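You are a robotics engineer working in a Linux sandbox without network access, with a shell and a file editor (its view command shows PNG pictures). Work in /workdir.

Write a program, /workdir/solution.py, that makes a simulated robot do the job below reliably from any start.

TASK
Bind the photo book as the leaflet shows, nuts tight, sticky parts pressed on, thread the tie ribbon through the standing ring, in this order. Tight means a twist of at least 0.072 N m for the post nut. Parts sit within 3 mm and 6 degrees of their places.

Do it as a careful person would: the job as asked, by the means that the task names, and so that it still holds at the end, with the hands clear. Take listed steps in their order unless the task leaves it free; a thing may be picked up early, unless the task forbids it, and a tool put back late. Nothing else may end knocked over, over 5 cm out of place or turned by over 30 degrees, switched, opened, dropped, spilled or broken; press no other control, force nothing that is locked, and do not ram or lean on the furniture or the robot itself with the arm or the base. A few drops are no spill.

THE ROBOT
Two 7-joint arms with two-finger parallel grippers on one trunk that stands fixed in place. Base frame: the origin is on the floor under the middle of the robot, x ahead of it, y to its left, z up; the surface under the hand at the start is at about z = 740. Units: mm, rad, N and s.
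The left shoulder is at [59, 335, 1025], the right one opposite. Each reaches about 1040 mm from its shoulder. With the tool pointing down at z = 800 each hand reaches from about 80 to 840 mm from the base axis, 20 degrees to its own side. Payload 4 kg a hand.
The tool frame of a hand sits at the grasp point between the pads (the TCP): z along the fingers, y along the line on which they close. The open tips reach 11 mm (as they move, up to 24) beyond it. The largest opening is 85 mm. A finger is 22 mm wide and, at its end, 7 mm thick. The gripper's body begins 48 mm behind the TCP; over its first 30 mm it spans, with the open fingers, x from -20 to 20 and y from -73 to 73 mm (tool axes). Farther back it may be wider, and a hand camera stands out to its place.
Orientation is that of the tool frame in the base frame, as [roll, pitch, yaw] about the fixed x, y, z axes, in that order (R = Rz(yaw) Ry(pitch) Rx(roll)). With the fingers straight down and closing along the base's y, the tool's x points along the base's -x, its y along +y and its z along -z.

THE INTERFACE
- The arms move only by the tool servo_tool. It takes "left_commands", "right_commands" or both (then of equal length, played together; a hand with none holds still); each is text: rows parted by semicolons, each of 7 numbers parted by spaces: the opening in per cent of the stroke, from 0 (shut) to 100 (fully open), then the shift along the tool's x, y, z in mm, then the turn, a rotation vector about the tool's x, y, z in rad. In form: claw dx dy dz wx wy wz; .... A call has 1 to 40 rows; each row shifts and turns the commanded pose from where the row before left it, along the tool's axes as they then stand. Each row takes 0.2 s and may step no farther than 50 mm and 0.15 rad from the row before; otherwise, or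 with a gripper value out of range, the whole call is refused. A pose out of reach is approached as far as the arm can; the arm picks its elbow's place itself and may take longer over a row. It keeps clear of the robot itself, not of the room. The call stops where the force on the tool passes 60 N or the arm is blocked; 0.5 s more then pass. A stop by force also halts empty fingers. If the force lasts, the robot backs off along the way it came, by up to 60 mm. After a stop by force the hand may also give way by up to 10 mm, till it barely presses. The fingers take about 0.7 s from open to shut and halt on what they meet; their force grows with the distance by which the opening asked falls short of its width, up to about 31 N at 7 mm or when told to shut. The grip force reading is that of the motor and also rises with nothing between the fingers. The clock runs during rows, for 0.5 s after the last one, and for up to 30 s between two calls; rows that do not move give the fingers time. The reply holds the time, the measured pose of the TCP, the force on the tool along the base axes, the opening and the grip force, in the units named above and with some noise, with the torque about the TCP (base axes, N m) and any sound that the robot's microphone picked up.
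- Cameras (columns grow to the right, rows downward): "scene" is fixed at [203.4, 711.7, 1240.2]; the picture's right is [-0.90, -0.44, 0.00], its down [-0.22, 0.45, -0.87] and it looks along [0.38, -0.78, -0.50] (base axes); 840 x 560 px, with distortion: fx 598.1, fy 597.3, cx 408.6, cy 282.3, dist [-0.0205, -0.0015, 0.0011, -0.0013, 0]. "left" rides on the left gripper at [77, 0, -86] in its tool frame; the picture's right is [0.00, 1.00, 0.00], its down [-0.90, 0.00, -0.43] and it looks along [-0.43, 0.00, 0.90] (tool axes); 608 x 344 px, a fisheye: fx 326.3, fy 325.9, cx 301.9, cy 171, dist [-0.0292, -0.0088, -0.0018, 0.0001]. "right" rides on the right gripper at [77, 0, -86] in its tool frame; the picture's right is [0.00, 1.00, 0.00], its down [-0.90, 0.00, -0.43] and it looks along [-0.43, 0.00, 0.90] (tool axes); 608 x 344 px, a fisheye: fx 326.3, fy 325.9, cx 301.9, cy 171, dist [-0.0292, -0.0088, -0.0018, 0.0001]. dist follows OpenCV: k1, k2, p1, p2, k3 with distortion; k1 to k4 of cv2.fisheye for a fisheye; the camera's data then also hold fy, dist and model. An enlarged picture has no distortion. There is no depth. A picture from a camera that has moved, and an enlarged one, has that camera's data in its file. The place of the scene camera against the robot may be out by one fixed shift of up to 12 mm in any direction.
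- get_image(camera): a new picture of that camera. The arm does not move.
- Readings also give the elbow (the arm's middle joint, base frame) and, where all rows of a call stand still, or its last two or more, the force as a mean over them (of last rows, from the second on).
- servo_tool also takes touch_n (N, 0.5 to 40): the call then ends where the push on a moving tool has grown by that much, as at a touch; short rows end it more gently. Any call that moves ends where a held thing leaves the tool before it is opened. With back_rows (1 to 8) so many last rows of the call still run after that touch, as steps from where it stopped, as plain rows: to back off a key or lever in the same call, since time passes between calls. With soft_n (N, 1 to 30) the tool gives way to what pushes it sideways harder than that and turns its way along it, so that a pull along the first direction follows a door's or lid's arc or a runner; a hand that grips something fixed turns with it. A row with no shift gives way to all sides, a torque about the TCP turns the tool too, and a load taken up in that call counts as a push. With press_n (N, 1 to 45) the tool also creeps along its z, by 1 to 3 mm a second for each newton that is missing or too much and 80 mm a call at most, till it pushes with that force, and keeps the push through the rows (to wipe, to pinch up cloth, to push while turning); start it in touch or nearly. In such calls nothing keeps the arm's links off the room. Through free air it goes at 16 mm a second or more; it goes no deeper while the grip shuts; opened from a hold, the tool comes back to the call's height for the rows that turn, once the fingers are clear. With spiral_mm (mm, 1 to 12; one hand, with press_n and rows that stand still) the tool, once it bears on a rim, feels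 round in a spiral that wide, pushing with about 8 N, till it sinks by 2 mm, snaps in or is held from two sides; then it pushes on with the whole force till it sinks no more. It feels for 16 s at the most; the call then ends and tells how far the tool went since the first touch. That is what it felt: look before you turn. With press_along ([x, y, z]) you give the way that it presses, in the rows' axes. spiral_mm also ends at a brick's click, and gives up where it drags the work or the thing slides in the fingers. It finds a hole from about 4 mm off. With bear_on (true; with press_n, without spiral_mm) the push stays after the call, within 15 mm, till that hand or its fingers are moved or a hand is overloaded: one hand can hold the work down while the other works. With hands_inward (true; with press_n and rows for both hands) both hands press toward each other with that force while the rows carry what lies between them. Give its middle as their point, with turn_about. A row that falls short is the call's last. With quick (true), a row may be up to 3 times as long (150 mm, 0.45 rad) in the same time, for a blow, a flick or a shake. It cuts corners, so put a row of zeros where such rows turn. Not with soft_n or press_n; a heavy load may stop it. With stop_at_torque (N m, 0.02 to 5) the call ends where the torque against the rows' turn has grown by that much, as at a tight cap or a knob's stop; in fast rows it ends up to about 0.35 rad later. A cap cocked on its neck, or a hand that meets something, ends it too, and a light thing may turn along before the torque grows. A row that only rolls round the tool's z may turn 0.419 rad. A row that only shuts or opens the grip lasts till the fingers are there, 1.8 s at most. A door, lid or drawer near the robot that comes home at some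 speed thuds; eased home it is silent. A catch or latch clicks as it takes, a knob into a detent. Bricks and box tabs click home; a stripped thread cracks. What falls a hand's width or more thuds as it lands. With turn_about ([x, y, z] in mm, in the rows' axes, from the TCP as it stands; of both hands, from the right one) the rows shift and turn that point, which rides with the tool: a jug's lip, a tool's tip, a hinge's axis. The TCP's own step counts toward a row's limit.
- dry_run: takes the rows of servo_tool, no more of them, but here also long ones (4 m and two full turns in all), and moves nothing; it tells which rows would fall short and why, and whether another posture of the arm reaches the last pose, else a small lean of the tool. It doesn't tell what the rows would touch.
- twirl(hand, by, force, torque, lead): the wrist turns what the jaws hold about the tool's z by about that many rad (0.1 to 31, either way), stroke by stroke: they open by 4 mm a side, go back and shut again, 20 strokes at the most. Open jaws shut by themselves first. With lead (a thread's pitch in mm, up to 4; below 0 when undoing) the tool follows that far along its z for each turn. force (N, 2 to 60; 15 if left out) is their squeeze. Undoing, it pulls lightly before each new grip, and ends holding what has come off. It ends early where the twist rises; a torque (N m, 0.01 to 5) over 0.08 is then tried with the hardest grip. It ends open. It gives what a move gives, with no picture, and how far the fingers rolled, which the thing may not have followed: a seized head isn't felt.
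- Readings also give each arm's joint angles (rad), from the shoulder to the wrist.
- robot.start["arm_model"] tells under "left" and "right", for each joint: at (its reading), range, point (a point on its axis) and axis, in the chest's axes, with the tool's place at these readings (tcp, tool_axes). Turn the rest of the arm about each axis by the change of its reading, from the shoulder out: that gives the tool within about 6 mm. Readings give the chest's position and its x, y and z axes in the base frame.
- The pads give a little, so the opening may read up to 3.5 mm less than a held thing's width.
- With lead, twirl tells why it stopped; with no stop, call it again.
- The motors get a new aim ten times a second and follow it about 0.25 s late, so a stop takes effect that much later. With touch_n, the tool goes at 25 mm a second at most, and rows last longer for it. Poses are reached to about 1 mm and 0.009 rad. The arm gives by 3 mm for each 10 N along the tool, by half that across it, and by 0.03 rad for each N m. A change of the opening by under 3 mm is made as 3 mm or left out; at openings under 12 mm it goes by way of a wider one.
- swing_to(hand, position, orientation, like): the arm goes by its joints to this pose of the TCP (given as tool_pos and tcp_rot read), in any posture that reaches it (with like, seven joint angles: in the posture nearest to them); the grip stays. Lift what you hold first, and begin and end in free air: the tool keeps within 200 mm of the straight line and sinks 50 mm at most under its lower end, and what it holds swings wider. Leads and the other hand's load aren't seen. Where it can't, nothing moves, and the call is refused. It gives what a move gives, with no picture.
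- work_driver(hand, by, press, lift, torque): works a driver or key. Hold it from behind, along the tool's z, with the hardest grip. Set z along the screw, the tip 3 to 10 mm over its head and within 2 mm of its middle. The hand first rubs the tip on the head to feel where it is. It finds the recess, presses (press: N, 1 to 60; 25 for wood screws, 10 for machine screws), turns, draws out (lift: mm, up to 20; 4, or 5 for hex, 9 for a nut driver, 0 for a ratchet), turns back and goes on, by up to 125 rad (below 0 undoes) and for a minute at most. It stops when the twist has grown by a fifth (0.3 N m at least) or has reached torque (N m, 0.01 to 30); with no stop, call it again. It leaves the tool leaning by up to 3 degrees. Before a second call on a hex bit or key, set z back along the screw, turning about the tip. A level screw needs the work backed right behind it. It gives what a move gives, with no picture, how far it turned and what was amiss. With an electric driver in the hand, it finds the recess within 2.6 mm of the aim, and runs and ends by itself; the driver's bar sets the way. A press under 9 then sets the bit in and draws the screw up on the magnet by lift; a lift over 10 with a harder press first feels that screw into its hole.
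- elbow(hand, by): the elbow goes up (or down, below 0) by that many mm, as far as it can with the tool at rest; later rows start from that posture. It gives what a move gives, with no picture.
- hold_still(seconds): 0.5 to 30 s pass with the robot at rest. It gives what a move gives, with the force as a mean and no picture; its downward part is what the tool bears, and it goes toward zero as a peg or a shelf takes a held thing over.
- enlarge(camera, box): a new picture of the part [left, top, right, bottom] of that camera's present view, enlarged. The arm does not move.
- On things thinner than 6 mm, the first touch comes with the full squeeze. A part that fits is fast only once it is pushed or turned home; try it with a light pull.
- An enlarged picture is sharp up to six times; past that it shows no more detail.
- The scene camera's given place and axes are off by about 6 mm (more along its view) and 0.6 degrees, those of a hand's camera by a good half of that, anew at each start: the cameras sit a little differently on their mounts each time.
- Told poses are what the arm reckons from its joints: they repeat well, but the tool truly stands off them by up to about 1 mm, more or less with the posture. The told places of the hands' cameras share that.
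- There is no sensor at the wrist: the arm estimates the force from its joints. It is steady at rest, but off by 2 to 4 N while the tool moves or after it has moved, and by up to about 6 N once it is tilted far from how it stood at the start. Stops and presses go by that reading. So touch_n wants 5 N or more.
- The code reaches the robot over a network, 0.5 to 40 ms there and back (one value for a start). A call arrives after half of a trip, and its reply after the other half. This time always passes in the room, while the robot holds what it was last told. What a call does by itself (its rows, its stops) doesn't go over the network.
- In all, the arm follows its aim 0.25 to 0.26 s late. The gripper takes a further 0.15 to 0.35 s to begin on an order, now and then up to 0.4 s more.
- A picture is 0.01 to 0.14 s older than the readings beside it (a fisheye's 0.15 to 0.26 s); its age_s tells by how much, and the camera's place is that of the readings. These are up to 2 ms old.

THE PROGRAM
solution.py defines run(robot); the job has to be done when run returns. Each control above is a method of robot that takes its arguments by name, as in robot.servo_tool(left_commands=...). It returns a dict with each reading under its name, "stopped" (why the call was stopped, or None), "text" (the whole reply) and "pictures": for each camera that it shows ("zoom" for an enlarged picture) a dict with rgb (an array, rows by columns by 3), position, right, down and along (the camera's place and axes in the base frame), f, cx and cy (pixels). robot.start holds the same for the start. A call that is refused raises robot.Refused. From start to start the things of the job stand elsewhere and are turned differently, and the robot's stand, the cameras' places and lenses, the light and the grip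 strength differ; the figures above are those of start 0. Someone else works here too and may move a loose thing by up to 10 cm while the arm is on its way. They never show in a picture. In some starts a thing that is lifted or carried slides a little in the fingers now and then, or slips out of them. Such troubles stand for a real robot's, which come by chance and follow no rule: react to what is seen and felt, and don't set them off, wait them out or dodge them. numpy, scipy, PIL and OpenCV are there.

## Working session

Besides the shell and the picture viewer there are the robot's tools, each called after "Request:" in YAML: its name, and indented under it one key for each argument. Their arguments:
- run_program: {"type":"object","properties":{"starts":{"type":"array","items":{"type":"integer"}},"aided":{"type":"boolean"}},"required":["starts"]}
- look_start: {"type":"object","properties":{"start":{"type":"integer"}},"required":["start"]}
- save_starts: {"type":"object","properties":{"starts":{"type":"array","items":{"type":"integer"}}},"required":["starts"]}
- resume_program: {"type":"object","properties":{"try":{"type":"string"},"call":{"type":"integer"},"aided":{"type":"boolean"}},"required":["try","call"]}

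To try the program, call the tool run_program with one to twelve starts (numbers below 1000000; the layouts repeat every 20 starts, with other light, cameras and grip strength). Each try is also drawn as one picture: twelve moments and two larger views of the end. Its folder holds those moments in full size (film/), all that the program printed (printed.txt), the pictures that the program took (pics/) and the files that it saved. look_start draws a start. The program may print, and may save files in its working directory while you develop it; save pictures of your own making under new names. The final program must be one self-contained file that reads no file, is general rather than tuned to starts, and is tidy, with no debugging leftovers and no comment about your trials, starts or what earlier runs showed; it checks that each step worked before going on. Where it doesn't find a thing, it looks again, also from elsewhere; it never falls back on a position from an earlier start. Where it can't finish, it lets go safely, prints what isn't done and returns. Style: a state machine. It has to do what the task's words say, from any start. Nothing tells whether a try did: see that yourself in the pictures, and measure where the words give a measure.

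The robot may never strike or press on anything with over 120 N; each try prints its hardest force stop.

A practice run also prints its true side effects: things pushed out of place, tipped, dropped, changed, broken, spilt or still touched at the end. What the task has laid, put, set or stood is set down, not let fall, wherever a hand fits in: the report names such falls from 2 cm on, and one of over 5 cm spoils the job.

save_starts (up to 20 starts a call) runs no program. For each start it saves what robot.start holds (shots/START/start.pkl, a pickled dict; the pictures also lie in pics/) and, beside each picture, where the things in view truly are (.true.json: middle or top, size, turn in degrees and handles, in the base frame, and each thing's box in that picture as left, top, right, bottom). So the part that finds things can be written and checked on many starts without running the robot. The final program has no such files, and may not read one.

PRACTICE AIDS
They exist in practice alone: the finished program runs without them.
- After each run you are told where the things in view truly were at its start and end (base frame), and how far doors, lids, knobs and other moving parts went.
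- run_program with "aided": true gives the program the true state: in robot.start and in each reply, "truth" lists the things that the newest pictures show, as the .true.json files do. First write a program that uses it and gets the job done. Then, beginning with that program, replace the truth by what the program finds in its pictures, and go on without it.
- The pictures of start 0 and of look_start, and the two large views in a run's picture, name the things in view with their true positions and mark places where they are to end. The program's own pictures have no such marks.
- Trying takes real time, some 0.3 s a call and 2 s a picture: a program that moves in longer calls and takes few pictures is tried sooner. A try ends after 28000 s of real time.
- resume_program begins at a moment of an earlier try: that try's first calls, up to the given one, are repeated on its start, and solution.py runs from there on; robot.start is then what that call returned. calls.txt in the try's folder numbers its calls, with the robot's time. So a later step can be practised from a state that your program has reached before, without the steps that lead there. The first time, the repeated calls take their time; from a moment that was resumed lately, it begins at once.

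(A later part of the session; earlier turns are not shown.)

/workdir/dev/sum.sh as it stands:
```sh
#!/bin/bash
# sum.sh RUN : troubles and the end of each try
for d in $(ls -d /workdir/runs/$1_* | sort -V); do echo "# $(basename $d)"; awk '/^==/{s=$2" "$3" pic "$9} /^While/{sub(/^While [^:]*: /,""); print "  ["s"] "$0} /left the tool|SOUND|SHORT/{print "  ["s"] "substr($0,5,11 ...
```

Request:
run_program:
  starts: [140,142,145,146,149,151,152,154,155,157,158]

```text
start 140: the program ran to its end; ended at 2256 s after 1150 calls; force stops 0; side effects: none; picture: runs/058_start140/film.png
truly, at the start (base frame, mm): green cover tag middle [432.0, -393.0, 763.0], turned -88.0 degrees; back cover middle [407.0, -430.0, 771.0], turned 132.0 degrees; blue photo page middle [443.0, 150.0, 756.0], turned -92.0 degrees; spacer strip middle [514.0, -208.0, 755.0], turned -89.0 degrees; yellow photo page middle [527.0, 279.0, 756.0], turned -89.0 degrees; spacer strip middle [515.0, -256.0, 755.0], turned -89.0 degrees; purple photo page middle [360.0, 151.0, 756.0], turned -88.0 degrees; spacer strip middle [515.0, -304.0, 755.0], turned -89.0 degrees; orange photo page middle [526.0, 149.0, 756.0], turned -91.0 degrees; spacer strip middle [516.0, -352.0, 755.0], turned -89.0 degrees; teal photo page middle [361.0, 281.0, 756.0], turned -89.0 degrees; spacer strip middle [516.0, -400.0, 755.0], turned -91.0 degrees; front cover middle [444.0, 280.0, 755.0], turned -90.0 degrees; white cover tag middle [348.0, -220.0, 755.0], turned -89.0 degrees; heart sticker middle [350.0, -297.0, 756.0], turned -89.0 degrees; standing ring middle [507.0, -439.0, 754.0], turned 33.0 degrees
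truly, at the end (base frame, mm): green cover tag middle [536.0, -91.0, 789.0], turned -91.0 degrees; back cover middle [536.0, -45.0, 809.0], turned -90.0 degrees; blue photo page middle [536.0, -45.0, 795.0], turned -90.0 degrees; spacer strip middle [536.0, -2.0, 796.0], turned -90.0 degrees; yellow photo page middle [536.0, -45.0, 800.0], turned -92.0 degrees; spacer strip middle [537.0, -1.0, 801.0], turned -91.0 degrees; purple photo page middle [537.0, -46.0, 805.0], turned -91.0 degrees; spacer strip middle [537.0, -2.0, 806.0], turned -91.0 degrees; orange photo page middle [536.0, -46.0, 810.0], turned -90.0 degrees; spacer strip middle [537.0, -2.0, 811.0], turned -90.0 degrees; teal photo page middle [537.0, -45.0, 815.0], turned -90.0 degrees; spacer strip middle [537.0, -1.0, 816.0], turned -89.0 degrees; front cover middle [537.0, -45.0, 819.0], turned -90.0 degrees; white cover tag middle [537.0, -91.0, 822.0], turned -90.0 degrees; heart sticker middle [536.0, -35.0, 823.0], turned -90.0 degrees; standing ring middle [536.0, -80.0, 833.0], turned -90.0 degrees

start 142: the program ran to its end; ended at 2055 s after 1037 calls; force stops 0; side effects: book ribbon is still touched; picture: runs/058_start142/film.png
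truly, at the start (base frame, mm): green cover tag middle [597.0, -372.0, 755.0], turned -91.0 degrees; back cover middle [600.0, -217.0, 773.0], turned -91.0 degrees; blue photo page middle [605.0, 140.0, 756.0], turned -94.0 degrees; spacer strip middle [683.0, -191.0, 755.0], turned -91.0 degrees; yellow photo page middle [692.0, 268.0, 756.0], turned -91.0 degrees; spacer strip middle [682.0, -239.0, 755.0], turned -91.0 degrees; purple photo page middle [522.0, 142.0, 756.0], turned -90.0 degrees; spacer strip middle [681.0, -287.0, 755.0], turned -91.0 degrees; orange photo page middle [688.0, 138.0, 756.0], turned -93.0 degrees; spacer strip middle [680.0, -335.0, 755.0], turned -91.0 degrees; teal photo page middle [526.0, 272.0, 756.0], turned -91.0 degrees; spacer strip middle [679.0, -383.0, 755.0], turned -91.0 degrees; front cover middle [609.0, 270.0, 755.0], turned -92.0 degrees; white cover tag middle [517.0, -198.0, 755.0], turned -91.0 degrees; heart sticker middle [516.0, -275.0, 756.0], turned -91.0 degrees; standing ring middle [537.0, -423.0, 753.0], turned -179.0 degrees
truly, at the end (base frame, mm): green cover tag middle [687.0, -90.0, 790.0], turned -91.0 degrees; back cover middle [686.0, -45.0, 810.0], turned -90.0 degrees; blue photo page middle [686.0, -45.0, 796.0], turned -90.0 degrees; spacer strip middle [686.0, -1.0, 796.0], turned -90.0 degrees; yellow photo page middle [685.0, -45.0, 801.0], turned -90.0 degrees; spacer strip middle [685.0, 0.0, 801.0], turned -90.0 degrees; purple photo page middle [685.0, -45.0, 806.0], turned -90.0 degrees; spacer strip middle [685.0, 0.0, 806.0], turned -91.0 degrees; orange photo page middle [685.0, -45.0, 811.0], turned -90.0 degrees; spacer strip middle [685.0, 0.0, 811.0], turned -90.0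 degrees; teal photo page middle [685.0, -44.0, 816.0], turned -90.0 degrees; spacer strip middle [685.0, 0.0, 816.0], turned -90.0 degrees; front cover middle [685.0, -44.0, 820.0], turned -90.0 degrees; white cover tag middle [686.0, -90.0, 823.0], turned -90.0 degrees; heart sticker middle [684.0, -33.0, 823.0], turned -89.0 degrees; standing ring middle [685.0, -79.0, 834.0], turned -89.0 degrees

start 145: the program ran to its end; ended at 1377 s after 779 calls; force stops 0; side effects: none; picture: runs/058_start145/film.png
truly, at the start (base frame, mm): green cover tag middle [552.0, -437.0, 755.0], turned -90.0 degrees; back cover middle [552.0, -282.0, 773.0], turned -90.0 degrees; blue photo page middle [540.0, 82.0, 756.0], turned -92.0 degrees; spacer strip middle [635.0, -254.0, 755.0], turned -90.0 degrees; yellow photo page middle [622.0, 213.0, 756.0], turned -89.0 degrees; spacer strip middle [635.0, -302.0, 755.0], turned -90.0 degrees; purple photo page middle [457.0, 82.0, 756.0], turned -88.0 degrees; spacer strip middle [635.0, -350.0, 755.0], turned -90.0 degrees; orange photo page middle [623.0, 83.0, 756.0], turned -91.0 degrees; spacer strip middle [635.0, -398.0, 755.0], turned -90.0 degrees; teal photo page middle [456.0, 212.0, 756.0], turned -89.0 degrees; spacer strip middle [635.0, -446.0, 755.0], turned -90.0 degrees; front cover middle [539.0, 212.0, 755.0], turned -90.0 degrees; white cover tag middle [469.0, -265.0, 755.0], turned -90.0 degrees; heart sticker middle [470.0, -342.0, 756.0], turned -90.0 degrees; standing ring middle [471.0, -311.0, 760.0], turned 2.0 degrees
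truly, at the end (base frame, mm): green cover tag middle [635.0, -133.0, 790.0], turned -89.0 degrees; back cover middle [635.0, -89.0, 813.0], turned -89.0 degrees; blue photo page middle [635.0, -88.0, 800.0], turned -90.0 degrees; spacer strip middle [635.0, -44.0, 804.0], turned -90.0 degrees; yellow photo page middle [635.0, -89.0, 805.0], turned -89.0 degrees; spacer strip middle [634.0, -45.0, 809.0], turned -89.0 degrees; purple photo page middle [636.0, -88.0, 810.0], turned -90.0 degrees; spacer strip middle [635.0, -45.0, 814.0], turned -90.0 degrees; orange photo page middle [637.0, -92.0, 825.0], turned -92.0 degrees; spacer strip middle [639.0, -201.0, 741.0], turned -89.0 degrees; teal photo page middle [456.0, 212.0, 756.0], turned -89.0 degrees; spacer strip middle [635.0, -446.0, 755.0], turned -90.0 degrees; front cover middle [539.0, 212.0, 755.0], turned -90.0 degrees; white cover tag middle [469.0, -265.0, 755.0], turned -90.0 degrees; heart sticker middle [470.0, -342.0, 756.0], turned -90.0 degrees; standing ring middle [532.0, -138.0, 762.0], turned 179.0 degrees

start 146: the program ran to its end; ended at 2123 s after 1104 calls; force stops 0; side effects: none; picture: runs/058_start146/film.png
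truly, at the start (base frame, mm): green cover tag middle [450.0, -381.0, 758.0], turned -90.0 degrees; back cover middle [485.0, -424.0, 770.0], turned 116.0 degrees; blue photo page middle [454.0, 181.0, 756.0], turned -89.0 degrees; spacer strip middle [532.0, -197.0, 755.0], turned -90.0 degrees; yellow photo page middle [529.0, 316.0, 756.0], turned -86.0 degrees; spacer strip middle [532.0, -245.0, 755.0], turned -90.0 degrees; purple photo page middle [371.0, 176.0, 756.0], turned -85.0 degrees; spacer strip middle [533.0, -293.0, 755.0], turned -90.0 degrees; orange photo page middle [537.0, 186.0, 756.0], turned -88.0 degrees; spacer strip middle [533.0, -341.0, 755.0], turned -90.0 degrees; teal photo page middle [364.0, 306.0, 756.0], turned -86.0 degrees; spacer strip middle [535.0, -389.0, 755.0], turned -90.0 degrees; front cover middle [446.0, 311.0, 755.0], turned -87.0 degrees; white cover tag middle [366.0, -209.0, 755.0], turned -90.0 degrees; heart sticker middle [367.0, -286.0, 756.0], turned -90.0 degrees; standing ring middle [371.0, -179.0, 766.0], turned 105.0 degrees
truly, at the end (base frame, mm): green cover tag middle [536.0, -91.0, 789.0], turned -89.0 degrees; back cover middle [536.0, -45.0, 809.0], turned -90.0 degrees; blue photo page middle [536.0, -45.0, 795.0], turned -90.0 degrees; spacer strip middle [536.0, -1.0, 796.0], turned -90.0 degrees; yellow photo page middle [536.0, -44.0, 800.0], turned -90.0 degrees; spacer strip middle [536.0, 0.0, 801.0], turned -90.0 degrees; purple photo page middle [536.0, -45.0, 805.0], turned -90.0 degrees; spacer strip middle [535.0, -1.0, 806.0], turned -90.0 degrees; orange photo page middle [535.0, -44.0, 810.0], turned -90.0 degrees; spacer strip middle [535.0, 0.0, 811.0], turned -90.0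 degrees; teal photo page middle [535.0, -44.0, 815.0], turned -90.0 degrees; spacer strip middle [535.0, 0.0, 816.0], turned -90.0 degrees; front cover middle [535.0, -44.0, 819.0], turned -90.0 degrees; white cover tag middle [535.0, -90.0, 822.0], turned -90.0 degrees; heart sticker middle [537.0, -32.0, 823.0], turned -90.0 degrees; standing ring middle [536.0, -79.0, 833.0], turned -90.0 degrees

start 149: the program ran to its end; ended at 1981 s after 1004 calls; force stops 0; side effects: none; picture: runs/058_start149/film.png
truly, at the start (base frame, mm): green cover tag middle [484.0, -377.0, 760.0], turned -89.0 degrees; back cover middle [499.0, -426.0, 770.0], turned 97.0 degrees; blue photo page middle [497.0, 165.0, 756.0], turned -91.0 degrees; spacer strip middle [562.0, -191.0, 755.0], turned -89.0 degrees; yellow photo page middle [577.0, 297.0, 756.0], turned -88.0 degrees; spacer strip middle [563.0, -239.0, 755.0], turned -89.0 degrees; purple photo page middle [414.0, 163.0, 756.0], turned -87.0 degrees; spacer strip middle [564.0, -287.0, 755.0], turned -89.0 degrees; orange photo page middle [580.0, 167.0, 756.0], turned -90.0 degrees; spacer strip middle [565.0, -335.0, 755.0], turned -89.0 degrees; teal photo page middle [411.0, 293.0, 756.0], turned -88.0 degrees; spacer strip middle [566.0, -383.0, 755.0], turned -89.0 degrees; front cover middle [494.0, 295.0, 755.0], turned -89.0 degrees; white cover tag middle [396.0, -206.0, 755.0], turned -89.0 degrees; heart sticker middle [399.0, -283.0, 756.0], turned -89.0 degrees; standing ring middle [508.0, -189.0, 760.0], turned 172.0 degrees
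truly, at the end (base frame, mm): green cover tag middle [586.0, -90.0, 789.0], turned -90.0 degrees; back cover middle [586.0, -44.0, 809.0], turned -90.0 degrees; blue photo page middle [586.0, -44.0, 795.0], turned -90.0 degrees; spacer strip middle [586.0, 0.0, 796.0], turned -90.0 degrees; yellow photo page middle [587.0, -45.0, 800.0], turned -90.0 degrees; spacer strip middle [587.0, -1.0, 801.0], turned -90.0 degrees; purple photo page middle [587.0, -45.0, 805.0], turned -90.0 degrees; spacer strip middle [587.0, -1.0, 806.0], turned -90.0 degrees; orange photo page middle [587.0, -45.0, 810.0], turned -90.0 degrees; spacer strip middle [586.0, 0.0, 811.0], turned -89.0 degrees; teal photo page middle [587.0, -44.0, 815.0], turned -90.0 degrees; spacer strip middle [586.0, 0.0, 816.0], turned -90.0 degrees; front cover middle [587.0, -44.0, 819.0], turned -89.0 degrees; white cover tag middle [587.0, -89.0, 822.0], turned -90.0 degrees; heart sticker middle [587.0, -32.0, 823.0], turned -90.0 degrees; standing ring middle [586.0, -80.0, 833.0], turned 90.0 degrees

start 151: the program ran to its end; ended at 2842 s after 1524 calls; force stops 0; side effects: none; picture: runs/058_start151/film.png
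truly, at the start (base frame, mm): green cover tag middle [552.0, -437.0, 755.0], turned -90.0 degrees; back cover middle [515.0, -275.0, 774.0], turned -101.0 degrees; blue photo page middle [564.0, 135.0, 756.0], turned -91.0 degrees; spacer strip middle [635.0, -254.0, 755.0], turned -90.0 degrees; yellow photo page middle [644.0, 267.0, 756.0], turned -88.0 degrees; spacer strip middle [635.0, -302.0, 755.0], turned -90.0 degrees; purple photo page middle [481.0, 133.0, 756.0], turned -87.0 degrees; spacer strip middle [635.0, -350.0, 755.0], turned -90.0 degrees; orange photo page middle [647.0, 137.0, 756.0], turned -90.0 degrees; spacer strip middle [635.0, -398.0, 755.0], turned -90.0 degrees; teal photo page middle [478.0, 263.0, 756.0], turned -88.0 degrees; spacer strip middle [635.0, -446.0, 755.0], turned -90.0 degrees; front cover middle [561.0, 265.0, 755.0], turned -89.0 degrees; white cover tag middle [469.0, -265.0, 755.0], turned -90.0 degrees; heart sticker middle [470.0, -342.0, 756.0], turned -90.0 degrees; standing ring middle [638.0, -440.0, 767.0], turned -16.0 degrees
truly, at the end (base frame, mm): green cover tag middle [636.0, -139.0, 789.0], turned -90.0 degrees; back cover middle [636.0, -94.0, 809.0], turned -90.0 degrees; blue photo page middle [636.0, -94.0, 795.0], turned -90.0 degrees; spacer strip middle [636.0, -50.0, 796.0], turned -90.0 degrees; yellow photo page middle [637.0, -94.0, 800.0], turned -91.0 degrees; spacer strip middle [637.0, -50.0, 801.0], turned -91.0 degrees; purple photo page middle [636.0, -94.0, 805.0], turned -90.0 degrees; spacer strip middle [637.0, -50.0, 806.0], turned -89.0 degrees; orange photo page middle [636.0, -94.0, 810.0], turned -90.0 degrees; spacer strip middle [637.0, -49.0, 811.0], turned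 -90.0 degrees; teal photo page middle [636.0, -94.0, 815.0], turned -90.0 degrees; spacer strip middle [636.0, -49.0, 816.0], turned -90.0 degrees; front cover middle [636.0, -93.0, 819.0], turned -90.0 degrees; white cover tag middle [635.0, -139.0, 822.0], turned -90.0 degrees; heart sticker middle [635.0, -83.0, 823.0], turned -90.0 degrees; standing ring middle [635.0, -128.0, 833.0], turned 90.0 degrees

start 152: the program ran to its end; ended at 2145 s after 1087 calls; force stops 0; side effects: none; picture: runs/058_start152/film.png
truly, at the start (base frame, mm): green cover tag middle [398.0, -376.0, 755.0], turned -87.0 degrees; back cover middle [391.0, -221.0, 773.0], turned -87.0 degrees; blue photo page middle [400.0, 190.0, 756.0], turned -90.0 degrees; spacer strip middle [473.0, -190.0, 755.0], turned -87.0 degrees; yellow photo page middle [478.0, 323.0, 756.0], turned -87.0 degrees; spacer strip middle [475.0, -238.0, 755.0], turned -87.0 degrees; purple photo page middle [318.0, 187.0, 756.0], turned -86.0 degrees; spacer strip middle [477.0, -285.0, 755.0], turned -87.0 degrees; orange photo page middle [483.0, 193.0, 756.0], turned -89.0 degrees; spacer strip middle [479.0, -333.0, 755.0], turned -87.0 degrees; teal photo page middle [313.0, 317.0, 756.0], turned -87.0 degrees; spacer strip middle [481.0, -381.0, 755.0], turned -87.0 degrees; front cover middle [396.0, 320.0, 755.0], turned -88.0 degrees; white cover tag middle [308.0, -208.0, 755.0], turned -87.0 degrees; heart sticker middle [312.0, -285.0, 756.0], turned -87.0 degrees; standing ring middle [350.0, -398.0, 756.0], turned -14.0 degrees
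truly, at the end (base frame, mm): green cover tag middle [485.0, -89.0, 789.0], turned -90.0 degrees; back cover middle [486.0, -44.0, 809.0], turned -90.0 degrees; blue photo page middle [486.0, -44.0, 795.0], turned -90.0 degrees; spacer strip middle [486.0, 0.0, 796.0], turned -90.0 degrees; yellow photo page middle [486.0, -44.0, 800.0], turned -90.0 degrees; spacer strip middle [486.0, 0.0, 801.0], turned -90.0 degrees; purple photo page middle [486.0, -44.0, 805.0], turned -90.0 degrees; spacer strip middle [486.0, 1.0, 806.0], turned -90.0 degrees; orange photo page middle [485.0, -44.0, 810.0], turned -90.0 degrees; spacer strip middle [486.0, 1.0, 811.0], turned -90.0 degrees; teal photo page middle [485.0, -44.0, 815.0], turned -90.0 degrees; spacer strip middle [485.0, 1.0, 816.0], turned -90.0 degrees; front cover middle [485.0, -43.0, 819.0], turned -90.0 degrees; white cover tag middle [485.0, -89.0, 822.0], turned -90.0 degrees; heart sticker middle [485.0, -32.0, 823.0], turned -89.0 degrees; standing ring middle [485.0, -77.0, 833.0], turned 90.0 degrees

start 154: the program ran to its end; ended at 2140 s after 1086 calls; force stops 0; side effects: none; picture: runs/058_start154/film.png
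truly, at the start (base frame, mm): green cover tag middle [398.0, -454.0, 755.0], turned -90.0 degrees; back cover middle [306.0, -280.0, 775.0], turned -62.0 degrees; blue photo page middle [393.0, 141.0, 756.0], turned -95.0 degrees; spacer strip middle [481.0, -272.0, 755.0], turned -90.0 degrees; yellow photo page middle [482.0, 266.0, 756.0], turned -92.0 degrees; spacer strip middle [481.0, -320.0, 755.0], turned -90.0 degrees; purple photo page middle [310.0, 145.0, 756.0], turned -91.0 degrees; spacer strip middle [481.0, -368.0, 755.0], turned -90.0 degrees; orange photo page middle [476.0, 137.0, 756.0], turned -94.0 degrees; spacer strip middle [481.0, -416.0, 755.0], turned -90.0 degrees; teal photo page middle [317.0, 275.0, 756.0], turned -92.0 degrees; spacer strip middle [481.0, -464.0, 755.0], turned -90.0 degrees; front cover middle [399.0, 271.0, 755.0], turned -93.0 degrees; white cover tag middle [315.0, -282.0, 755.0], turned -90.0 degrees; heart sticker middle [316.0, -359.0, 756.0], turned -90.0 degrees; standing ring middle [391.0, -271.0, 761.0], turned -160.0 degrees
truly, at the end (base frame, mm): green cover tag middle [485.0, -142.0, 789.0], turned -90.0 degrees; back cover middle [486.0, -95.0, 809.0], turned -90.0 degrees; blue photo page middle [486.0, -95.0, 795.0], turned -90.0 degrees; spacer strip middle [486.0, -52.0, 796.0], turned -90.0 degrees; yellow photo page middle [485.0, -95.0, 800.0], turned -91.0 degrees; spacer strip middle [486.0, -51.0, 801.0], turned -91.0 degrees; purple photo page middle [486.0, -95.0, 805.0], turned -90.0 degrees; spacer strip middle [487.0, -51.0, 806.0], turned -90.0 degrees; orange photo page middle [486.0, -95.0, 810.0], turned -91.0 degrees; spacer strip middle [486.0, -51.0, 811.0], turned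 -90.0 degrees; teal photo page middle [486.0, -94.0, 815.0], turned -90.0 degrees; spacer strip middle [486.0, -51.0, 816.0], turned -90.0 degrees; front cover middle [487.0, -95.0, 819.0], turned -90.0 degrees; white cover tag middle [487.0, -141.0, 822.0], turned -90.0 degrees; heart sticker middle [486.0, -84.0, 823.0], turned -90.0 degrees; standing ring middle [487.0, -130.0, 833.0], turned -89.0 degrees

start 155: the program ran to its end; ended at 2520 s after 1304 calls; force stops 0; side effects: none; picture: runs/058_start155/film.png
truly, at the start (base frame, mm): green cover tag middle [552.0, -337.0, 756.0], turned -90.0 degrees; back cover middle [523.0, -363.0, 772.0], turned -134.0 degrees; blue photo page middle [561.0, 205.0, 756.0], turned -94.0 degrees; spacer strip middle [635.0, -154.0, 755.0], turned -90.0 degrees; yellow photo page middle [648.0, 333.0, 756.0], turned -91.0 degrees; spacer strip middle [635.0, -202.0, 755.0], turned -90.0 degrees; purple photo page middle [478.0, 208.0, 756.0], turned -90.0 degrees; spacer strip middle [635.0, -250.0, 755.0], turned -90.0 degrees; orange photo page middle [644.0, 203.0, 756.0], turned -93.0 degrees; spacer strip middle [635.0, -298.0, 755.0], turned -90.0 degrees; teal photo page middle [482.0, 338.0, 756.0], turned -91.0 degrees; spacer strip middle [635.0, -346.0, 755.0], turned -90.0 degrees; front cover middle [565.0, 335.0, 755.0], turned -92.0 degrees; white cover tag middle [469.0, -165.0, 755.0], turned -90.0 degrees; heart sticker middle [470.0, -242.0, 756.0], turned -90.0 degrees; standing ring middle [642.0, -205.0, 767.0], turned -144.0 degrees
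truly, at the end (base frame, mm): green cover tag middle [635.0, -40.0, 789.0], turned -90.0 degrees; back cover middle [635.0, 4.0, 809.0], turned -90.0 degrees; blue photo page middle [635.0, 4.0, 795.0], turned -89.0 degrees; spacer strip middle [635.0, 48.0, 796.0], turned -90.0 degrees; yellow photo page middle [635.0, 4.0, 800.0], turned -90.0 degrees; spacer strip middle [635.0, 48.0, 801.0], turned -91.0 degrees; purple photo page middle [635.0, 4.0, 805.0], turned -90.0 degrees; spacer strip middle [635.0, 48.0, 806.0], turned -90.0 degrees; orange photo page middle [635.0, 4.0, 810.0], turned -90.0 degrees; spacer strip middle [634.0, 49.0, 811.0], turned -90.0 degrees; teal photo page middle [634.0, 4.0, 815.0], turned -90.0 degrees; spacer strip middle [634.0, 48.0, 816.0], turned -90.0 degrees; front cover middle [634.0, 4.0, 819.0], turned -90.0 degrees; white cover tag middle [468.0, -165.0, 755.0], turned -90.0 degrees; heart sticker middle [633.0, 15.0, 823.0], turned -90.0 degrees; standing ring middle [532.0, -37.0, 762.0], turned 179.0 degrees

start 157: the program ran to its end; ended at 2156 s after 1130 calls; force stops 0; side effects: none; picture: runs/058_start157/film.png
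truly, at the start (base frame, mm): green cover tag middle [580.0, -326.0, 755.0], turned -93.0 degrees; back cover middle [589.0, -171.0, 773.0], turned -93.0 degrees; blue photo page middle [600.0, 206.0, 756.0], turned -97.0 degrees; spacer strip middle [673.0, -148.0, 755.0], turned -93.0 degrees; yellow photo page middle [695.0, 328.0, 756.0], turned -94.0 degrees; spacer strip middle [670.0, -196.0, 755.0], turned -93.0 degrees; purple photo page middle [517.0, 214.0, 756.0], turned -93.0 degrees; spacer strip middle [668.0, -244.0, 755.0], turned -93.0 degrees; orange photo page middle [682.0, 198.0, 756.0], turned -96.0 degrees; spacer strip middle [665.0, -292.0, 755.0], turned -93.0 degrees; teal photo page middle [529.0, 344.0, 756.0], turned -94.0 degrees; spacer strip middle [662.0, -339.0, 755.0], turned -89.0 degrees; front cover middle [612.0, 336.0, 755.0], turned -95.0 degrees; white cover tag middle [507.0, -150.0, 755.0], turned -93.0 degrees; heart sticker middle [503.0, -227.0, 756.0], turned -93.0 degrees; standing ring middle [661.0, -389.0, 750.0], turned 171.0 degrees
truly, at the end (base frame, mm): green cover tag middle [685.0, -41.0, 789.0], turned -89.0 degrees; back cover middle [686.0, 5.0, 809.0], turned -90.0 degrees; blue photo page middle [685.0, 5.0, 795.0], turned -90.0 degrees; spacer strip middle [686.0, 49.0, 796.0], turned -90.0 degrees; yellow photo page middle [686.0, 4.0, 800.0], turned -91.0 degrees; spacer strip middle [686.0, 48.0, 801.0], turned -91.0 degrees; purple photo page middle [685.0, 4.0, 805.0], turned -91.0 degrees; spacer strip middle [686.0, 49.0, 806.0], turned -90.0 degrees; orange photo page middle [685.0, 4.0, 810.0], turned -91.0 degrees; spacer strip middle [685.0, 49.0, 811.0], turned -90.0 degrees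; teal photo page middle [685.0, 5.0, 815.0], turned -90.0 degrees; spacer strip middle [685.0, 49.0, 816.0], turned -90.0 degrees; front cover middle [685.0, 6.0, 819.0], turned -90.0 degrees; white cover tag middle [685.0, -40.0, 822.0], turned -90.0 degrees; heart sticker middle [685.0, 16.0, 823.0], turned -91.0 degrees; standing ring middle [684.0, -29.0, 833.0], turned 89.0 degrees

start 158: the program ran to its end; ended at 2289 s after 1159 calls; force stops 0; side effects: none; picture: runs/058_start158/film.png
truly, at the start (base frame, mm): green cover tag middle [552.0, -437.0, 755.0], turned -90.0 degrees; back cover middle [508.0, -254.0, 774.0], turned 6.0 degrees; blue photo page middle [570.0, 135.0, 756.0], turned -88.0 degrees; spacer strip middle [635.0, -254.0, 755.0], turned -90.0 degrees; yellow photo page middle [644.0, 270.0, 756.0], turned -85.0 degrees; spacer strip middle [635.0, -302.0, 755.0], turned -90.0 degrees; purple photo page middle [487.0, 130.0, 756.0], turned -84.0 degrees; spacer strip middle [635.0, -350.0, 755.0], turned -89.0 degrees; orange photo page middle [653.0, 140.0, 756.0], turned -87.0 degrees; spacer strip middle [635.0, -398.0, 755.0], turned -90.0 degrees; teal photo page middle [478.0, 259.0, 756.0], turned -85.0 degrees; spacer strip middle [635.0, -446.0, 755.0], turned -90.0 degrees; front cover middle [561.0, 265.0, 755.0], turned -86.0 degrees; white cover tag middle [469.0, -265.0, 755.0], turned -90.0 degrees; heart sticker middle [470.0, -342.0, 756.0], turned -90.0 degrees; standing ring middle [678.0, -346.0, 755.0], turned 2.0 degrees
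truly, at the end (base frame, mm): green cover tag middle [635.0, -141.0, 789.0], turned -90.0 degrees; back cover middle [636.0, -94.0, 809.0], turned -90.0 degrees; blue photo page middle [636.0, -94.0, 795.0], turned -90.0 degrees; spacer strip middle [636.0, -50.0, 796.0], turned -90.0 degrees; yellow photo page middle [635.0, -95.0, 800.0], turned -90.0 degrees; spacer strip middle [635.0, -50.0, 801.0], turned -90.0 degrees; purple photo page middle [635.0, -95.0, 805.0], turned -90.0 degrees; spacer strip middle [635.0, -50.0, 806.0], turned -91.0 degrees; orange photo page middle [635.0, -94.0, 810.0], turned -90.0 degrees; spacer strip middle [635.0, -50.0, 811.0], turned -90.0 degrees; teal photo page middle [635.0, -94.0, 815.0], turned -91.0 degrees; spacer strip middle [635.0, -49.0, 816.0], turned -90.0 degrees; front cover middle [634.0, -94.0, 819.0], turned -90.0 degrees; white cover tag middle [633.0, -140.0, 822.0], turned -91.0 degrees; heart sticker middle [634.0, -84.0, 823.0], turned -91.0 degrees; standing ring middle [634.0, -128.0, 833.0], turned 92.0 degrees
```

```bash
cd /workdir; cat src/*.py > solution.py; python -m py_compile solution.py; dev/sum.sh 058 | cut -c1-160; for s in 140 142 145 146 149 151 152 154 155 157 158; do echo "$s: $(grep '^==' runs/058_start$s/out.txt | tail -1) | $(tail -1 runs/058_start$s/out.txt | cut -c1-150)"; done; python dev/vm.py 058_start140,058_start142,058_start146,058_start149,058_start151,058_start152,058_start154,058_start157,058_start158 5 330 -1
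```

```text
# 058_start140
  [15 SHEET pic 81] STOP play/go/move/carry stopped in row 9 (left hand): the held thing left the tool; the commanded pose is now 
  [15 SHEET pic 81] SOUND play/go/move/carry heard: thud
  [15 SHEET pic 81] the left arm was stopped on its way.
  [19 SHEET pic 100] the posts do not show.
  [20 SHEET pic 104] STOP play/go/move/take stopped in row 6 (right hand): the held thing left the tool; the commanded pose is now 
  [20 SHEET pic 104] the right arm was stopped on its way.
  END DONE (last 32 RIBBON pic 152)
# 058_start142
  [29 RIBBON pic 128] SHORT play/go/move/survey left hand out of reach, approached as far as the arm can: row 3 (row 3: the arm woul
  [29 RIBBON pic 128] SHORT play/go/break_off/ribbon right hand out of reach, approached as far as the arm can: row 5 (row 5: joint 
  [29 RIBBON pic 128] the left arm does not reach its goal.
  [30 RIBBON pic 131] SHORT play/go/move/survey left hand out of reach, approached as far as the arm can: row 3 (row 3: the arm woul
      if time.time() > T0 + 60 * GUARD: raise TimeoutError("guard") (last 30 RIBBON pic 131)
  TimeoutError: guard (last 30 RIBBON pic 131)
# 058_start145
  [16 SHEET pic 85] STOP play/go/move/take stopped in row 6 (right hand): the held thing left the tool; the commanded pose is now 
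  [16 SHEET pic 85] the right arm was stopped on its way.
  [17 SHEET pic 88] STOP play/go/move/carry stopped in row 16 (right hand): the held thing left the tool; the commanded pose is no
  [17 SHEET pic 88] SOUND play/go/move/carry heard: thud
  [17 SHEET pic 88] the right arm was stopped on its way.
  [18 SHEET pic 95] the fingers meet something beside the spacer.
  [19 SHEET pic 104] the fingers meet something beside the spacer.
  [20 SHEET pic 111] the fingers meet something beside the spacer.
  [21 SHEET pic 118] the fingers meet something beside the spacer.
  END GIVEN_UP (last 21 SHEET pic 118)
# 058_start146
  [17 SHEET pic 89] STOP play/go/move/carry stopped in row 6 (left hand): the held thing left the tool; the commanded pose is now 
  [17 SHEET pic 89] SOUND play/go/move/carry heard: thud
  [17 SHEET pic 89] the left arm was stopped on its way.
  END DONE (last 30 RIBBON pic 135)
# 058_start149
  END DONE (last 29 RIBBON pic 128)
# 058_start151
  [28 RING pic 127] the standing ring has stuck beside its place.
  [29 RING pic 132] SHORT play/go/peel/take right hand out of reach, approached as far as the arm can: row 2 (row 2: joint 6 at it
  [30 RIBBON pic 143] STOP play/go/pinch_up/pinch_up stopped in row 6 (right hand): the held thing left the tool; the commanded pose
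  [30 RIBBON pic 143] the ribbon does not run well through the standing ring.
  [31 RIBBON pic 163] the ribbon does not run well through the standing ring.
  [32 RIBBON pic 181] no end of the ribbon can be got hold of.
  [33 RIBBON pic 190] no end of the ribbon can be got hold of.
  [34 RIBBON pic 199] no end of the ribbon can be got hold of.
  [35 RIBBON pic 208] no end of the ribbon can be got hold of.
  END GIVEN_UP (last 35 RIBBON pic 208)
# 058_start152
  END DONE (last 29 RIBBON pic 131)
# 058_start154
  [24 TIGHTEN_NUT pic 109] the nut is not tight.
  [25 TIGHTEN_NUT pic 113] the nut is not tight.
  [31 RIBBON pic 136] STOP play/go/pinch_up/pinch_up stopped in row 4 (right hand): the held thing left the tool; the commanded pose
  END DONE (last 31 RIBBON pic 136)
# 058_start155
  [27 WHITE_TAG pic 119] the white tag is not to be seen.
  [28 WHITE_TAG pic 130] the white tag is not to be seen.
  [29 WHITE_TAG pic 150] the white tag is not to be seen.
  [30 WHITE_TAG pic 170] the white tag is not to be seen.
  [31 WHITE_TAG pic 194] the white tag is not to be seen.
  [32 WHITE_TAG pic 214] the white tag is not to be seen.
  END GIVEN_UP (last 32 WHITE_TAG pic 214)
# 058_start157
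  [29 RIBBON pic 131] SHORT play/go/break_off/fetch right hand out of reach, approached as far as the arm can: row 5 (row 5: joint 4
  END DONE (last 29 RIBBON pic 131)
# 058_start158
  [9 SHEET pic 56] the jaws have not closed on the blue page.
  [12 SHEET pic 72] STOP play/wait/jaws/close_on stopped in row 1 (left hand): the held thing left the tool; the commanded pose is
  [12 SHEET pic 72] the jaws have not closed on the yellow page.
  END DONE (last 31 RIBBON pic 145)
140: == 32 RIBBON call 1081 t 2140.3 pic 152 laid 11 fail 0 03:41:46 | The photo book is bound and the ribbon is threaded.
142: == 30 RIBBON call 997 t 1979.5 pic 131 laid 11 fail 1 03:59:47 | TimeoutError: guard
145: == 21 SHEET call 740 t 1298.1 pic 118 laid 7 fail 5 03:18:23 | Not done as asked: stacking the pages, the spacers and the front cover; squaring the stack; setting the nuts on the posts; tightening the nuts; keepin
146: == 30 RIBBON call 980 t 1933.8 pic 135 laid 11 fail 0 03:38:08 | The photo book is bound and the ribbon is threaded.
149: == 29 RIBBON call 935 t 1867.1 pic 128 laid 11 fail 0 03:39:00 | The photo book is bound and the ribbon is threaded.
151: == 35 RIBBON call 1469 t 2750.9 pic 208 laid 11 fail 5 03:52:26 | Not done as asked: threading the ribbon
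152: == 29 RIBBON call 952 t 1934.7 pic 131 laid 11 fail 0 03:37:39 | The photo book is bound and the ribbon is threaded.
154: == 31 RIBBON call 984 t 1979.7 pic 136 laid 11 fail 0 03:39:04 | The photo book is bound and the ribbon is threaded.
155: == 32 WHITE_TAG call 1232 t 2400.9 pic 214 laid 11 fail 5 03:45:49 | Not done as asked: sticking on the white tag; sticking on the standing ring; threading the ribbon
157: == 29 RIBBON call 964 t 1898.9 pic 131 laid 11 fail 0 03:38:44 | The photo book is bound and the ribbon is threaded.
158: == 31 RIBBON call 1026 t 2073.9 pic 145 laid 11 fail 0 03:39:28 | The photo book is bound and the ribbon is threaded.
```

View /workdir/tmp/a.png

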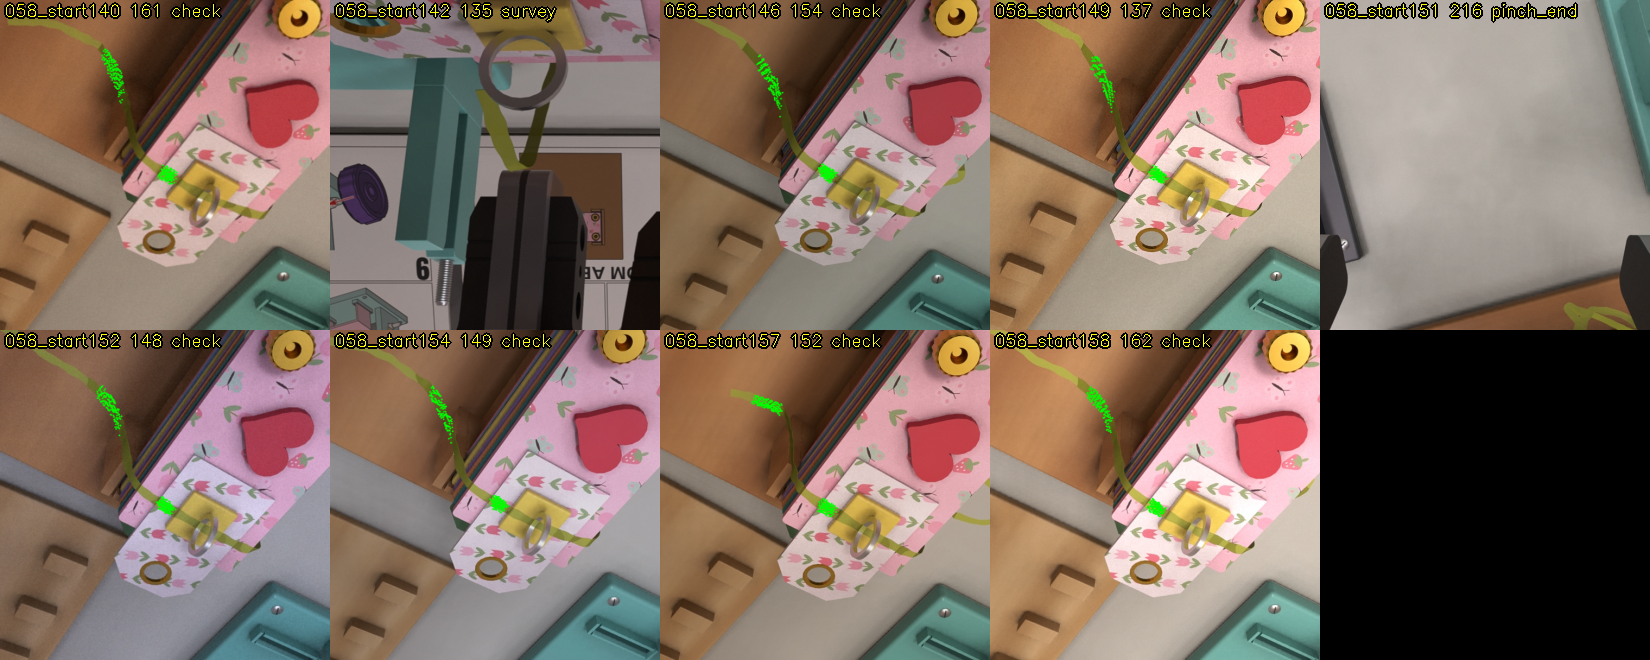

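```bash
cd /workdir; awk '/^== 27/,/^== 29/' runs/058_start155/out.txt | cut -c1-170 | head -40; grep -n "WHITE" src/d_parts.py src/c_measure.py src/b_robot.py src/e_hand.py; grep -n -A22 "^def spot_sheet\|^def spot_flat\|^def shows_sheet\|^def spot_tag" src/*.py | cut -c1-190 | head -90; grep -n -A22 "def inspect" src/e_hand.py; timeout 20 python dev/vm.py 058_start155 4 330 119 120 121 122 123 124 125 126
```

```text
== 27 WHITE_TAG call 847 t 1716.8 pic 119 laid 11 fail 0 03:34:17
While sticking on the white tag: the white tag is not to be seen.
    jaws right t 1773.4 03:35:21 [ 658.1 -163.1 1015.3] F [0.3, 3.2, 3.4] w 85.3 g 0.0
== 28 WHITE_TAG call 892 t 1779.4 pic 130 laid 11 fail 1 03:35:27
    fit [130] measure_laid/in_place 0.28 [630.7 -37.1 818.1] rpy [ -0.1   0.1 -85.4] | moved [-1.   0.8 -3.3] rpy [-0.1  0.1  0.4]
    fit [136] inspect/find 0.41 [643.8 -16.1 817. ] rpy [-0.  -0.  90.2] | moved [-0.7 -0.4 -4. ] rpy [-0.  -0.   0.8]
    fit [144] inspect/find 0.25 [634.8 -16.1 814.3] rpy [ 0.   0.  87.7] | moved [-0.6 -1.6 -6.7] rpy [ 0.   0.  -3.4]
While sticking on the white tag: the white tag is not to be seen.
    jaws right t 1916.5 03:37:49 [ 659.2 -163.3 1015.1] F [1.4, 3.8, 2.6] w 85.3 g 0.0
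== 29 WHITE_TAG call 972 t 1922.5 pic 150 laid 11 fail 2 03:37:55
src/d_parts.py:287:WHITE_TAG = Part("white tag", PALE, spot_shapes, measure_flat, 55, 1.5, holds_across(40, -4, 23, 0, -26), 4,
src/e_hand.py:24:        return on_rack(self.pose) or (self.part in (GREEN_TAG, WHITE_TAG) and self.pose[2, 3] > JIG_HEIGHT - 4)
src/d_parts.py:118:def shows_sheet(part, view, pose):
src/d_parts.py-119-    """Whether a sheet's own colour shows between its holes, or else in its middle."""
src/d_parts.py-120-    return view.share(part.tint, apply(pose, lattice(part.holes + span(6, 2), span(10, 2), part.thickness))) > 0.55
src/d_parts.py-121-
src/d_parts.py-122-
src/d_parts.py:123:def spot_sheets(part, view, z):
src/d_parts.py-124-    holes = find_holes(view, level(*view.middle[:2], z + part.thickness), view.radius)
src/d_parts.py-125-    for a, b in hole_pairs(holes, 3.5):
src/d_parts.py-126-        across = holes[b] - holes[a]
src/d_parts.py-127-        middle = view.eye + ((holes[a] + holes[b]) / 2 - view.eye) * HOLE_SPACING / np.linalg.norm(across)
src/d_parts.py-128-        yaw = wrap(math.atan2(across[1], across[0]), math.pi) - math.pi / 2
src/d_parts.py-129-        poses = np.array([level(*middle, way) @ shift(-part.holes, 0, -part.thickness) for way in (yaw, yaw + math.pi)])
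src/d_parts.py-130-        pose = clearest([view], part.edges, poses, 1.5) if part.holes else poses[0]
src/d_parts.py-131-        if shows_sheet(part, view, pose):
src/d_parts.py-132-            yield pose
src/d_parts.py-133-
src/d_parts.py-134-
src/d_parts.py-135-def spot_shapes(part, view, z):
src/d_parts.py-136-    mask = solid(view, part.tint, part.pattern, 4)
src/d_parts.py-137-    outline = (part.edges if part.outline is None else part.outline)[::2]
src/d_parts.py-138-    size, middle = np.ptp(outline[:, :2], axis=0), shift(*outline[:, :2].mean(0), 0)
src/d_parts.py-139-    outline, slack = np.c_[apply(inverse(middle), outline[:, :3]), outline[:, 3:]], span(size.max() / 4, size.max() / 32)
src/d_parts.py-140-    for patch in patches(view, mask, z + part.thickness, 0.3 * size.prod(), 1.6 * size.prod()):
src/d_parts.py-141-        poses = variations(level(*patch.mean(0)[:2], z), x=slack, y=slack, yaw=span(math.pi, 0.12))
src/d_parts.py-142-        pose, score = best_cover(view, mask, outline, poses, 2.5)
src/d_parts.py-143-        if score > 0.3:
src/d_parts.py-144-            poses = variations(pose, x=span(6, 1), y=span(5, 1), yaw=np.r_[span(0.12, 0.03), math.pi + span(0.12, 0.03)])
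src/d_parts.py-145-            yield clearest([view], part.edges[::2], poses @ inverse(middle), 1.0)
125:    def inspect(self, part, guess, thorough=False):
126-        """Measures a part that seems to lie at a pose; None if it is not there."""
127-        if part.body is None:
128-            view = self.look_down(part.middle(guess), part.radius)
129-            guess = nearest_spot(part, view, guess)
130-            if guess is None:
131-                return None
132-            pose, share = fit_edges([view], part.edges, guess, LYING_AT_ANY_HEIGHT, (4, 2, 1, 1))
133-            if share > 0.87 and on_rack(pose) and not thorough:
134-                return Sighting(part, pose, [view])
135-        views = self.look_round(part.middle(guess), part.radius + 25)
136-        pose = part.measure(part, views, guess)
137-        return None if pose is None else Sighting(part, pose, views)
138-
139-    def suits(self, *poses):
140-        return all(self.chain.reach(pose) <= EASY_REACH + 5 and self.can_work(pose) for pose in poses)
141-
142-    def level_grip(self, sighting, hold, goal, yaws):
143-        """A grip that takes a part to a goal, leaning no more than the reach asks for, or None."""
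144-        x, y, z = hold.point
145-        for lean, yaw in itertools.product(LEANS, yaws):
146-            lowest = 11 * abs(math.sin(lean)) - (RACK - BOARD - 0.8 if sighting.lies_free else 1)
147-            grip = pinch((x, y, max(z, lowest)), hold.yaw + yaw, hold.width, lean)
```

View /workdir/tmp/a.png

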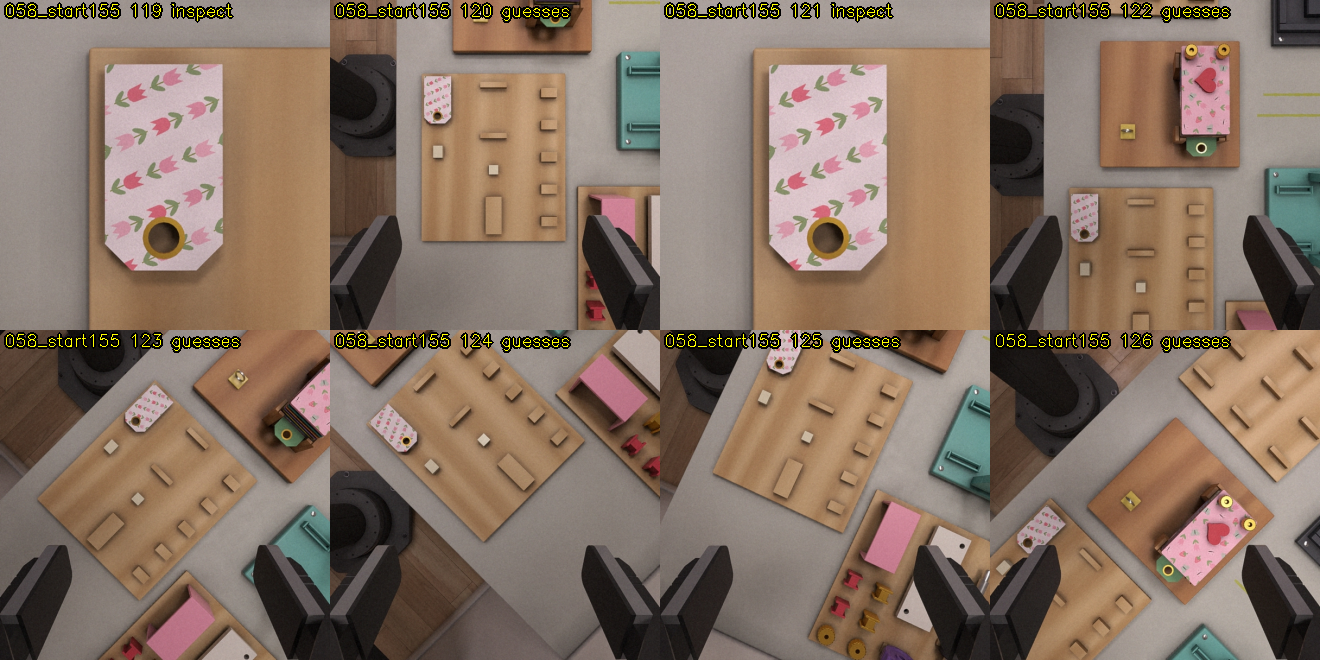

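```bash
cd /workdir; grep -n "^PALE" src/*.py; grep -n -A9 "^def nearest_spot\|^def solid\|^def patches\|^def best_cover" src/*.py | cut -c1-200; sed -n 287,289p src/d_parts.py; sed -n 60,99p src/b_robot.py; cat dev/vl.py | head -30; cat dev/xlib.py | head -30
```

```text
src/d_parts.py:21:PALE = Tint((-0.2, 0.55), (0.025, 0.3), 0.6)
src/c_measure.py:24:def solid(view, tint, gaps, lines=0.0):
src/c_measure.py-25-    """The mask of a tint with narrow gaps closed and thin lines left out; both widths are in mm."""
src/c_measure.py-26-    pixels_per_mm = view.focus / np.linalg.norm(view.middle - view.eye)
src/c_measure.py-27-    closed = cv2.morphologyEx(view.mask(tint), cv2.MORPH_CLOSE, disc(gaps * pixels_per_mm))
src/c_measure.py-28-    return cv2.morphologyEx(closed, cv2.MORPH_OPEN, disc(lines * pixels_per_mm))
src/c_measure.py-29-
src/c_measure.py-30-
src/c_measure.py:31:def patches(view, mask, z, least, most=math.inf):
src/c_measure.py-32-    """The connected parts of a mask whose area lies between two bounds, as one point per square mm."""
src/c_measure.py-33-    points = grid_on(level(*view.middle[:2], z), 1.2 * view.radius, 1.0)
src/c_measure.py-34-    count, labels, sizes, _ = cv2.connectedComponentsWithStats((view.sample(points, mask) > 0.5).astype(np.uint8))
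src/c_measure.py-35-    return [points[labels == k] for k in range(1, count) if least <= sizes[k, cv2.CC_STAT_AREA] <= most]
src/c_measure.py-36-
src/c_measure.py-37-
src/c_measure.py-38-def peaks(strength, offsets, favour=1.0):
src/c_measure.py-39-    """For each row, where between the offsets its most favoured peak lies, and how high that is."""
src/c_measure.py-40-    summits = strength * (strength == ndimage.maximum_filter1d(strength, 3, axis=1))
--
src/c_measure.py:248:def best_cover(view, mask, edges, poses, slack):
src/c_measure.py-249-    """Of several poses, the one at which a mask best fills the edges and ends at them, and how well."""
src/c_measure.py-250-    probes = np.r_[edges[:, :3] - slack * edges[:, 3:6], edges[:, :3] + slack * edges[:, 3:6]]
src/c_measure.py-251-    points = probes @ poses[:, :3, :3].transpose(0, 2, 1) + poses[:, None, :3, 3]
src/c_measure.py-252-    inside, outside = np.split(view.sample(points, cv2.GaussianBlur(mask, (0, 0), 2)), 2, 1)
src/c_measure.py-253-    scores = (inside - outside).mean(1)
src/c_measure.py-254-    return poses[scores.argmax()], scores.max()
src/c_measure.py-255-
src/c_measure.py-256-
src/c_measure.py-257-def distance_outside(view, tint):
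--
src/d_parts.py:155:def nearest_spot(part, view, guess):
src/d_parts.py-156-    return min(part.spot(part, view, guess[2, 3]), key=lambda pose: gap(place(pose), place(guess)), default=None)
src/d_parts.py-157-
src/d_parts.py-158-
src/d_parts.py-159-def on_rack(pose):
src/d_parts.py-160-    return abs(pose[2, 3] - RACK) < 2 and tilt(pose) < 0.05
src/d_parts.py-161-
src/d_parts.py-162-
src/d_parts.py-163-def measure_flat(part, views, guess):
src/d_parts.py-164-    spots = [(view, nearest_spot(part, view, guess)) for view in views]
WHITE_TAG = Part("white tag", PALE, spot_shapes, measure_flat, 55, 1.5, holds_across(40, -4, 23, 0, -26), 4,
                 TAG_EDGES, pattern=14)
HEART = Part("heart", RED, spot_shapes, measure_flat, 30, 4, [Hold((0, 0, -0.2), 26), Hold((0, 5, -0.2), 30, QUARTER)], 4,


class View:
    """An enlarged picture of a hand camera, with the means to relate it to the room."""

    def __init__(self, picture, arm, middle, radius):
        self.rgb = picture["rgb"].astype(np.float32)
        self.middle, self.radius = np.array(middle), radius
        self.centre = np.array([picture["cx"], picture["cy"]])
        self.told_focus = picture["f"]
        left, _, right = np.linalg.svd(np.array([picture["right"], picture["down"], picture["along"]]).T)
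        self.told = pose_of(left @ right, picture["position"])
        self.arm, self.masks = arm, {}

    @property
    def pose(self):
        return self.told @ self.arm.mount

    @property
    def focus(self):
        return self.told_focus * self.arm.zoom

    @property
    def eye(self):
        return place(self.pose)

    def tints(self):
        smooth = cv2.GaussianBlur(self.rgb, (0, 0), 1.0)
        shades, light = chroma(smooth), smooth[..., 1] / np.percentile(smooth[::8, ::8, 1], 90)
        return np.dstack([shades, light, -shades.sum(2)]).astype(np.float32)

    def mask(self, tint):
        if tint not in self.masks:
            low, high = np.array([tint.red, tint.blue]).T + self.arm.grey
            least = np.r_[low, tint.light, tint.yellow - self.arm.grey.sum()]
            self.masks[tint] = cv2.inRange(self.tints, least, np.r_[high, 99, 99]).astype(np.float32) / 255
        return self.masks[tint]

    def share(self, tint, points):
import sys,glob,pickle; sys.path.insert(0,'/workdir/dev')
from view import sheet
def load(r): return pickle.load(open(glob.glob(f"/workdir/runs/{r}*/log.pkl")[0],'rb'))
if __name__=="__main__":
    ims=[];lab=[]
    for r in sys.argv[1].split(','):
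        for i,p in enumerate(load(r)):
            if p['tag'] in sys.argv[4:] or str(i) in sys.argv[4:]: ims.append(p['rgb']); lab.append(f"{r} {i} {p['tag']}")
    sheet(ims,'/workdir/tmp/a.png',int(sys.argv[2]),int(sys.argv[3]),lab)
import math, time, pickle
import numpy as np
import cv2
from scipy.spatial.transform import Rotation as Rot

DOWN = np.array([[-1.0, 0, 0], [0, 1, 0], [0, 0, -1]])
def rz(a): return Rot.from_rotvec([0, 0, a]).as_matrix()
def down(yaw=0.0, lean=0.0):
    return rz(yaw) @ DOWN @ Rot.from_rotvec([0, lean, 0]).as_matrix()

class X:
    def __init__(s, robot):
        s.r = robot; s.last = robot.start; s.grip = {"left": 100.0, "right": 100.0}; s.log = []
    def pose(s, h):
        return np.array(s.last[h + "_tool_pos"], float), Rot.from_euler("xyz", s.last[h + "_tcp_rot"]).as_matrix()
    def call(s, name, **k):
        t = time.time()
        r = getattr(s.r, name)(**k)
        if "left_tool_pos" in r: s.last = r
        s.dt = time.time() - t
        return r
    def rows(s, h, p, R, step=40.0, turn=0.14):
        p0, R0 = s.pose(h)
        if R is None: R = R0
        w = Rot.from_matrix(R0.T @ R).as_rotvec(); d = np.array(p, float) - p0
        n = max(1, int(math.ceil(max(np.linalg.norm(d) / step, np.linalg.norm(w) / turn))))
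        out = []; Rc = R0
        for i in range(n):
            out.append([s.grip[h], *(Rc.T @ d / n), *(w / n)])
            Rc = Rc @ Rot.from_rotvec(w / n).as_matrix()
```

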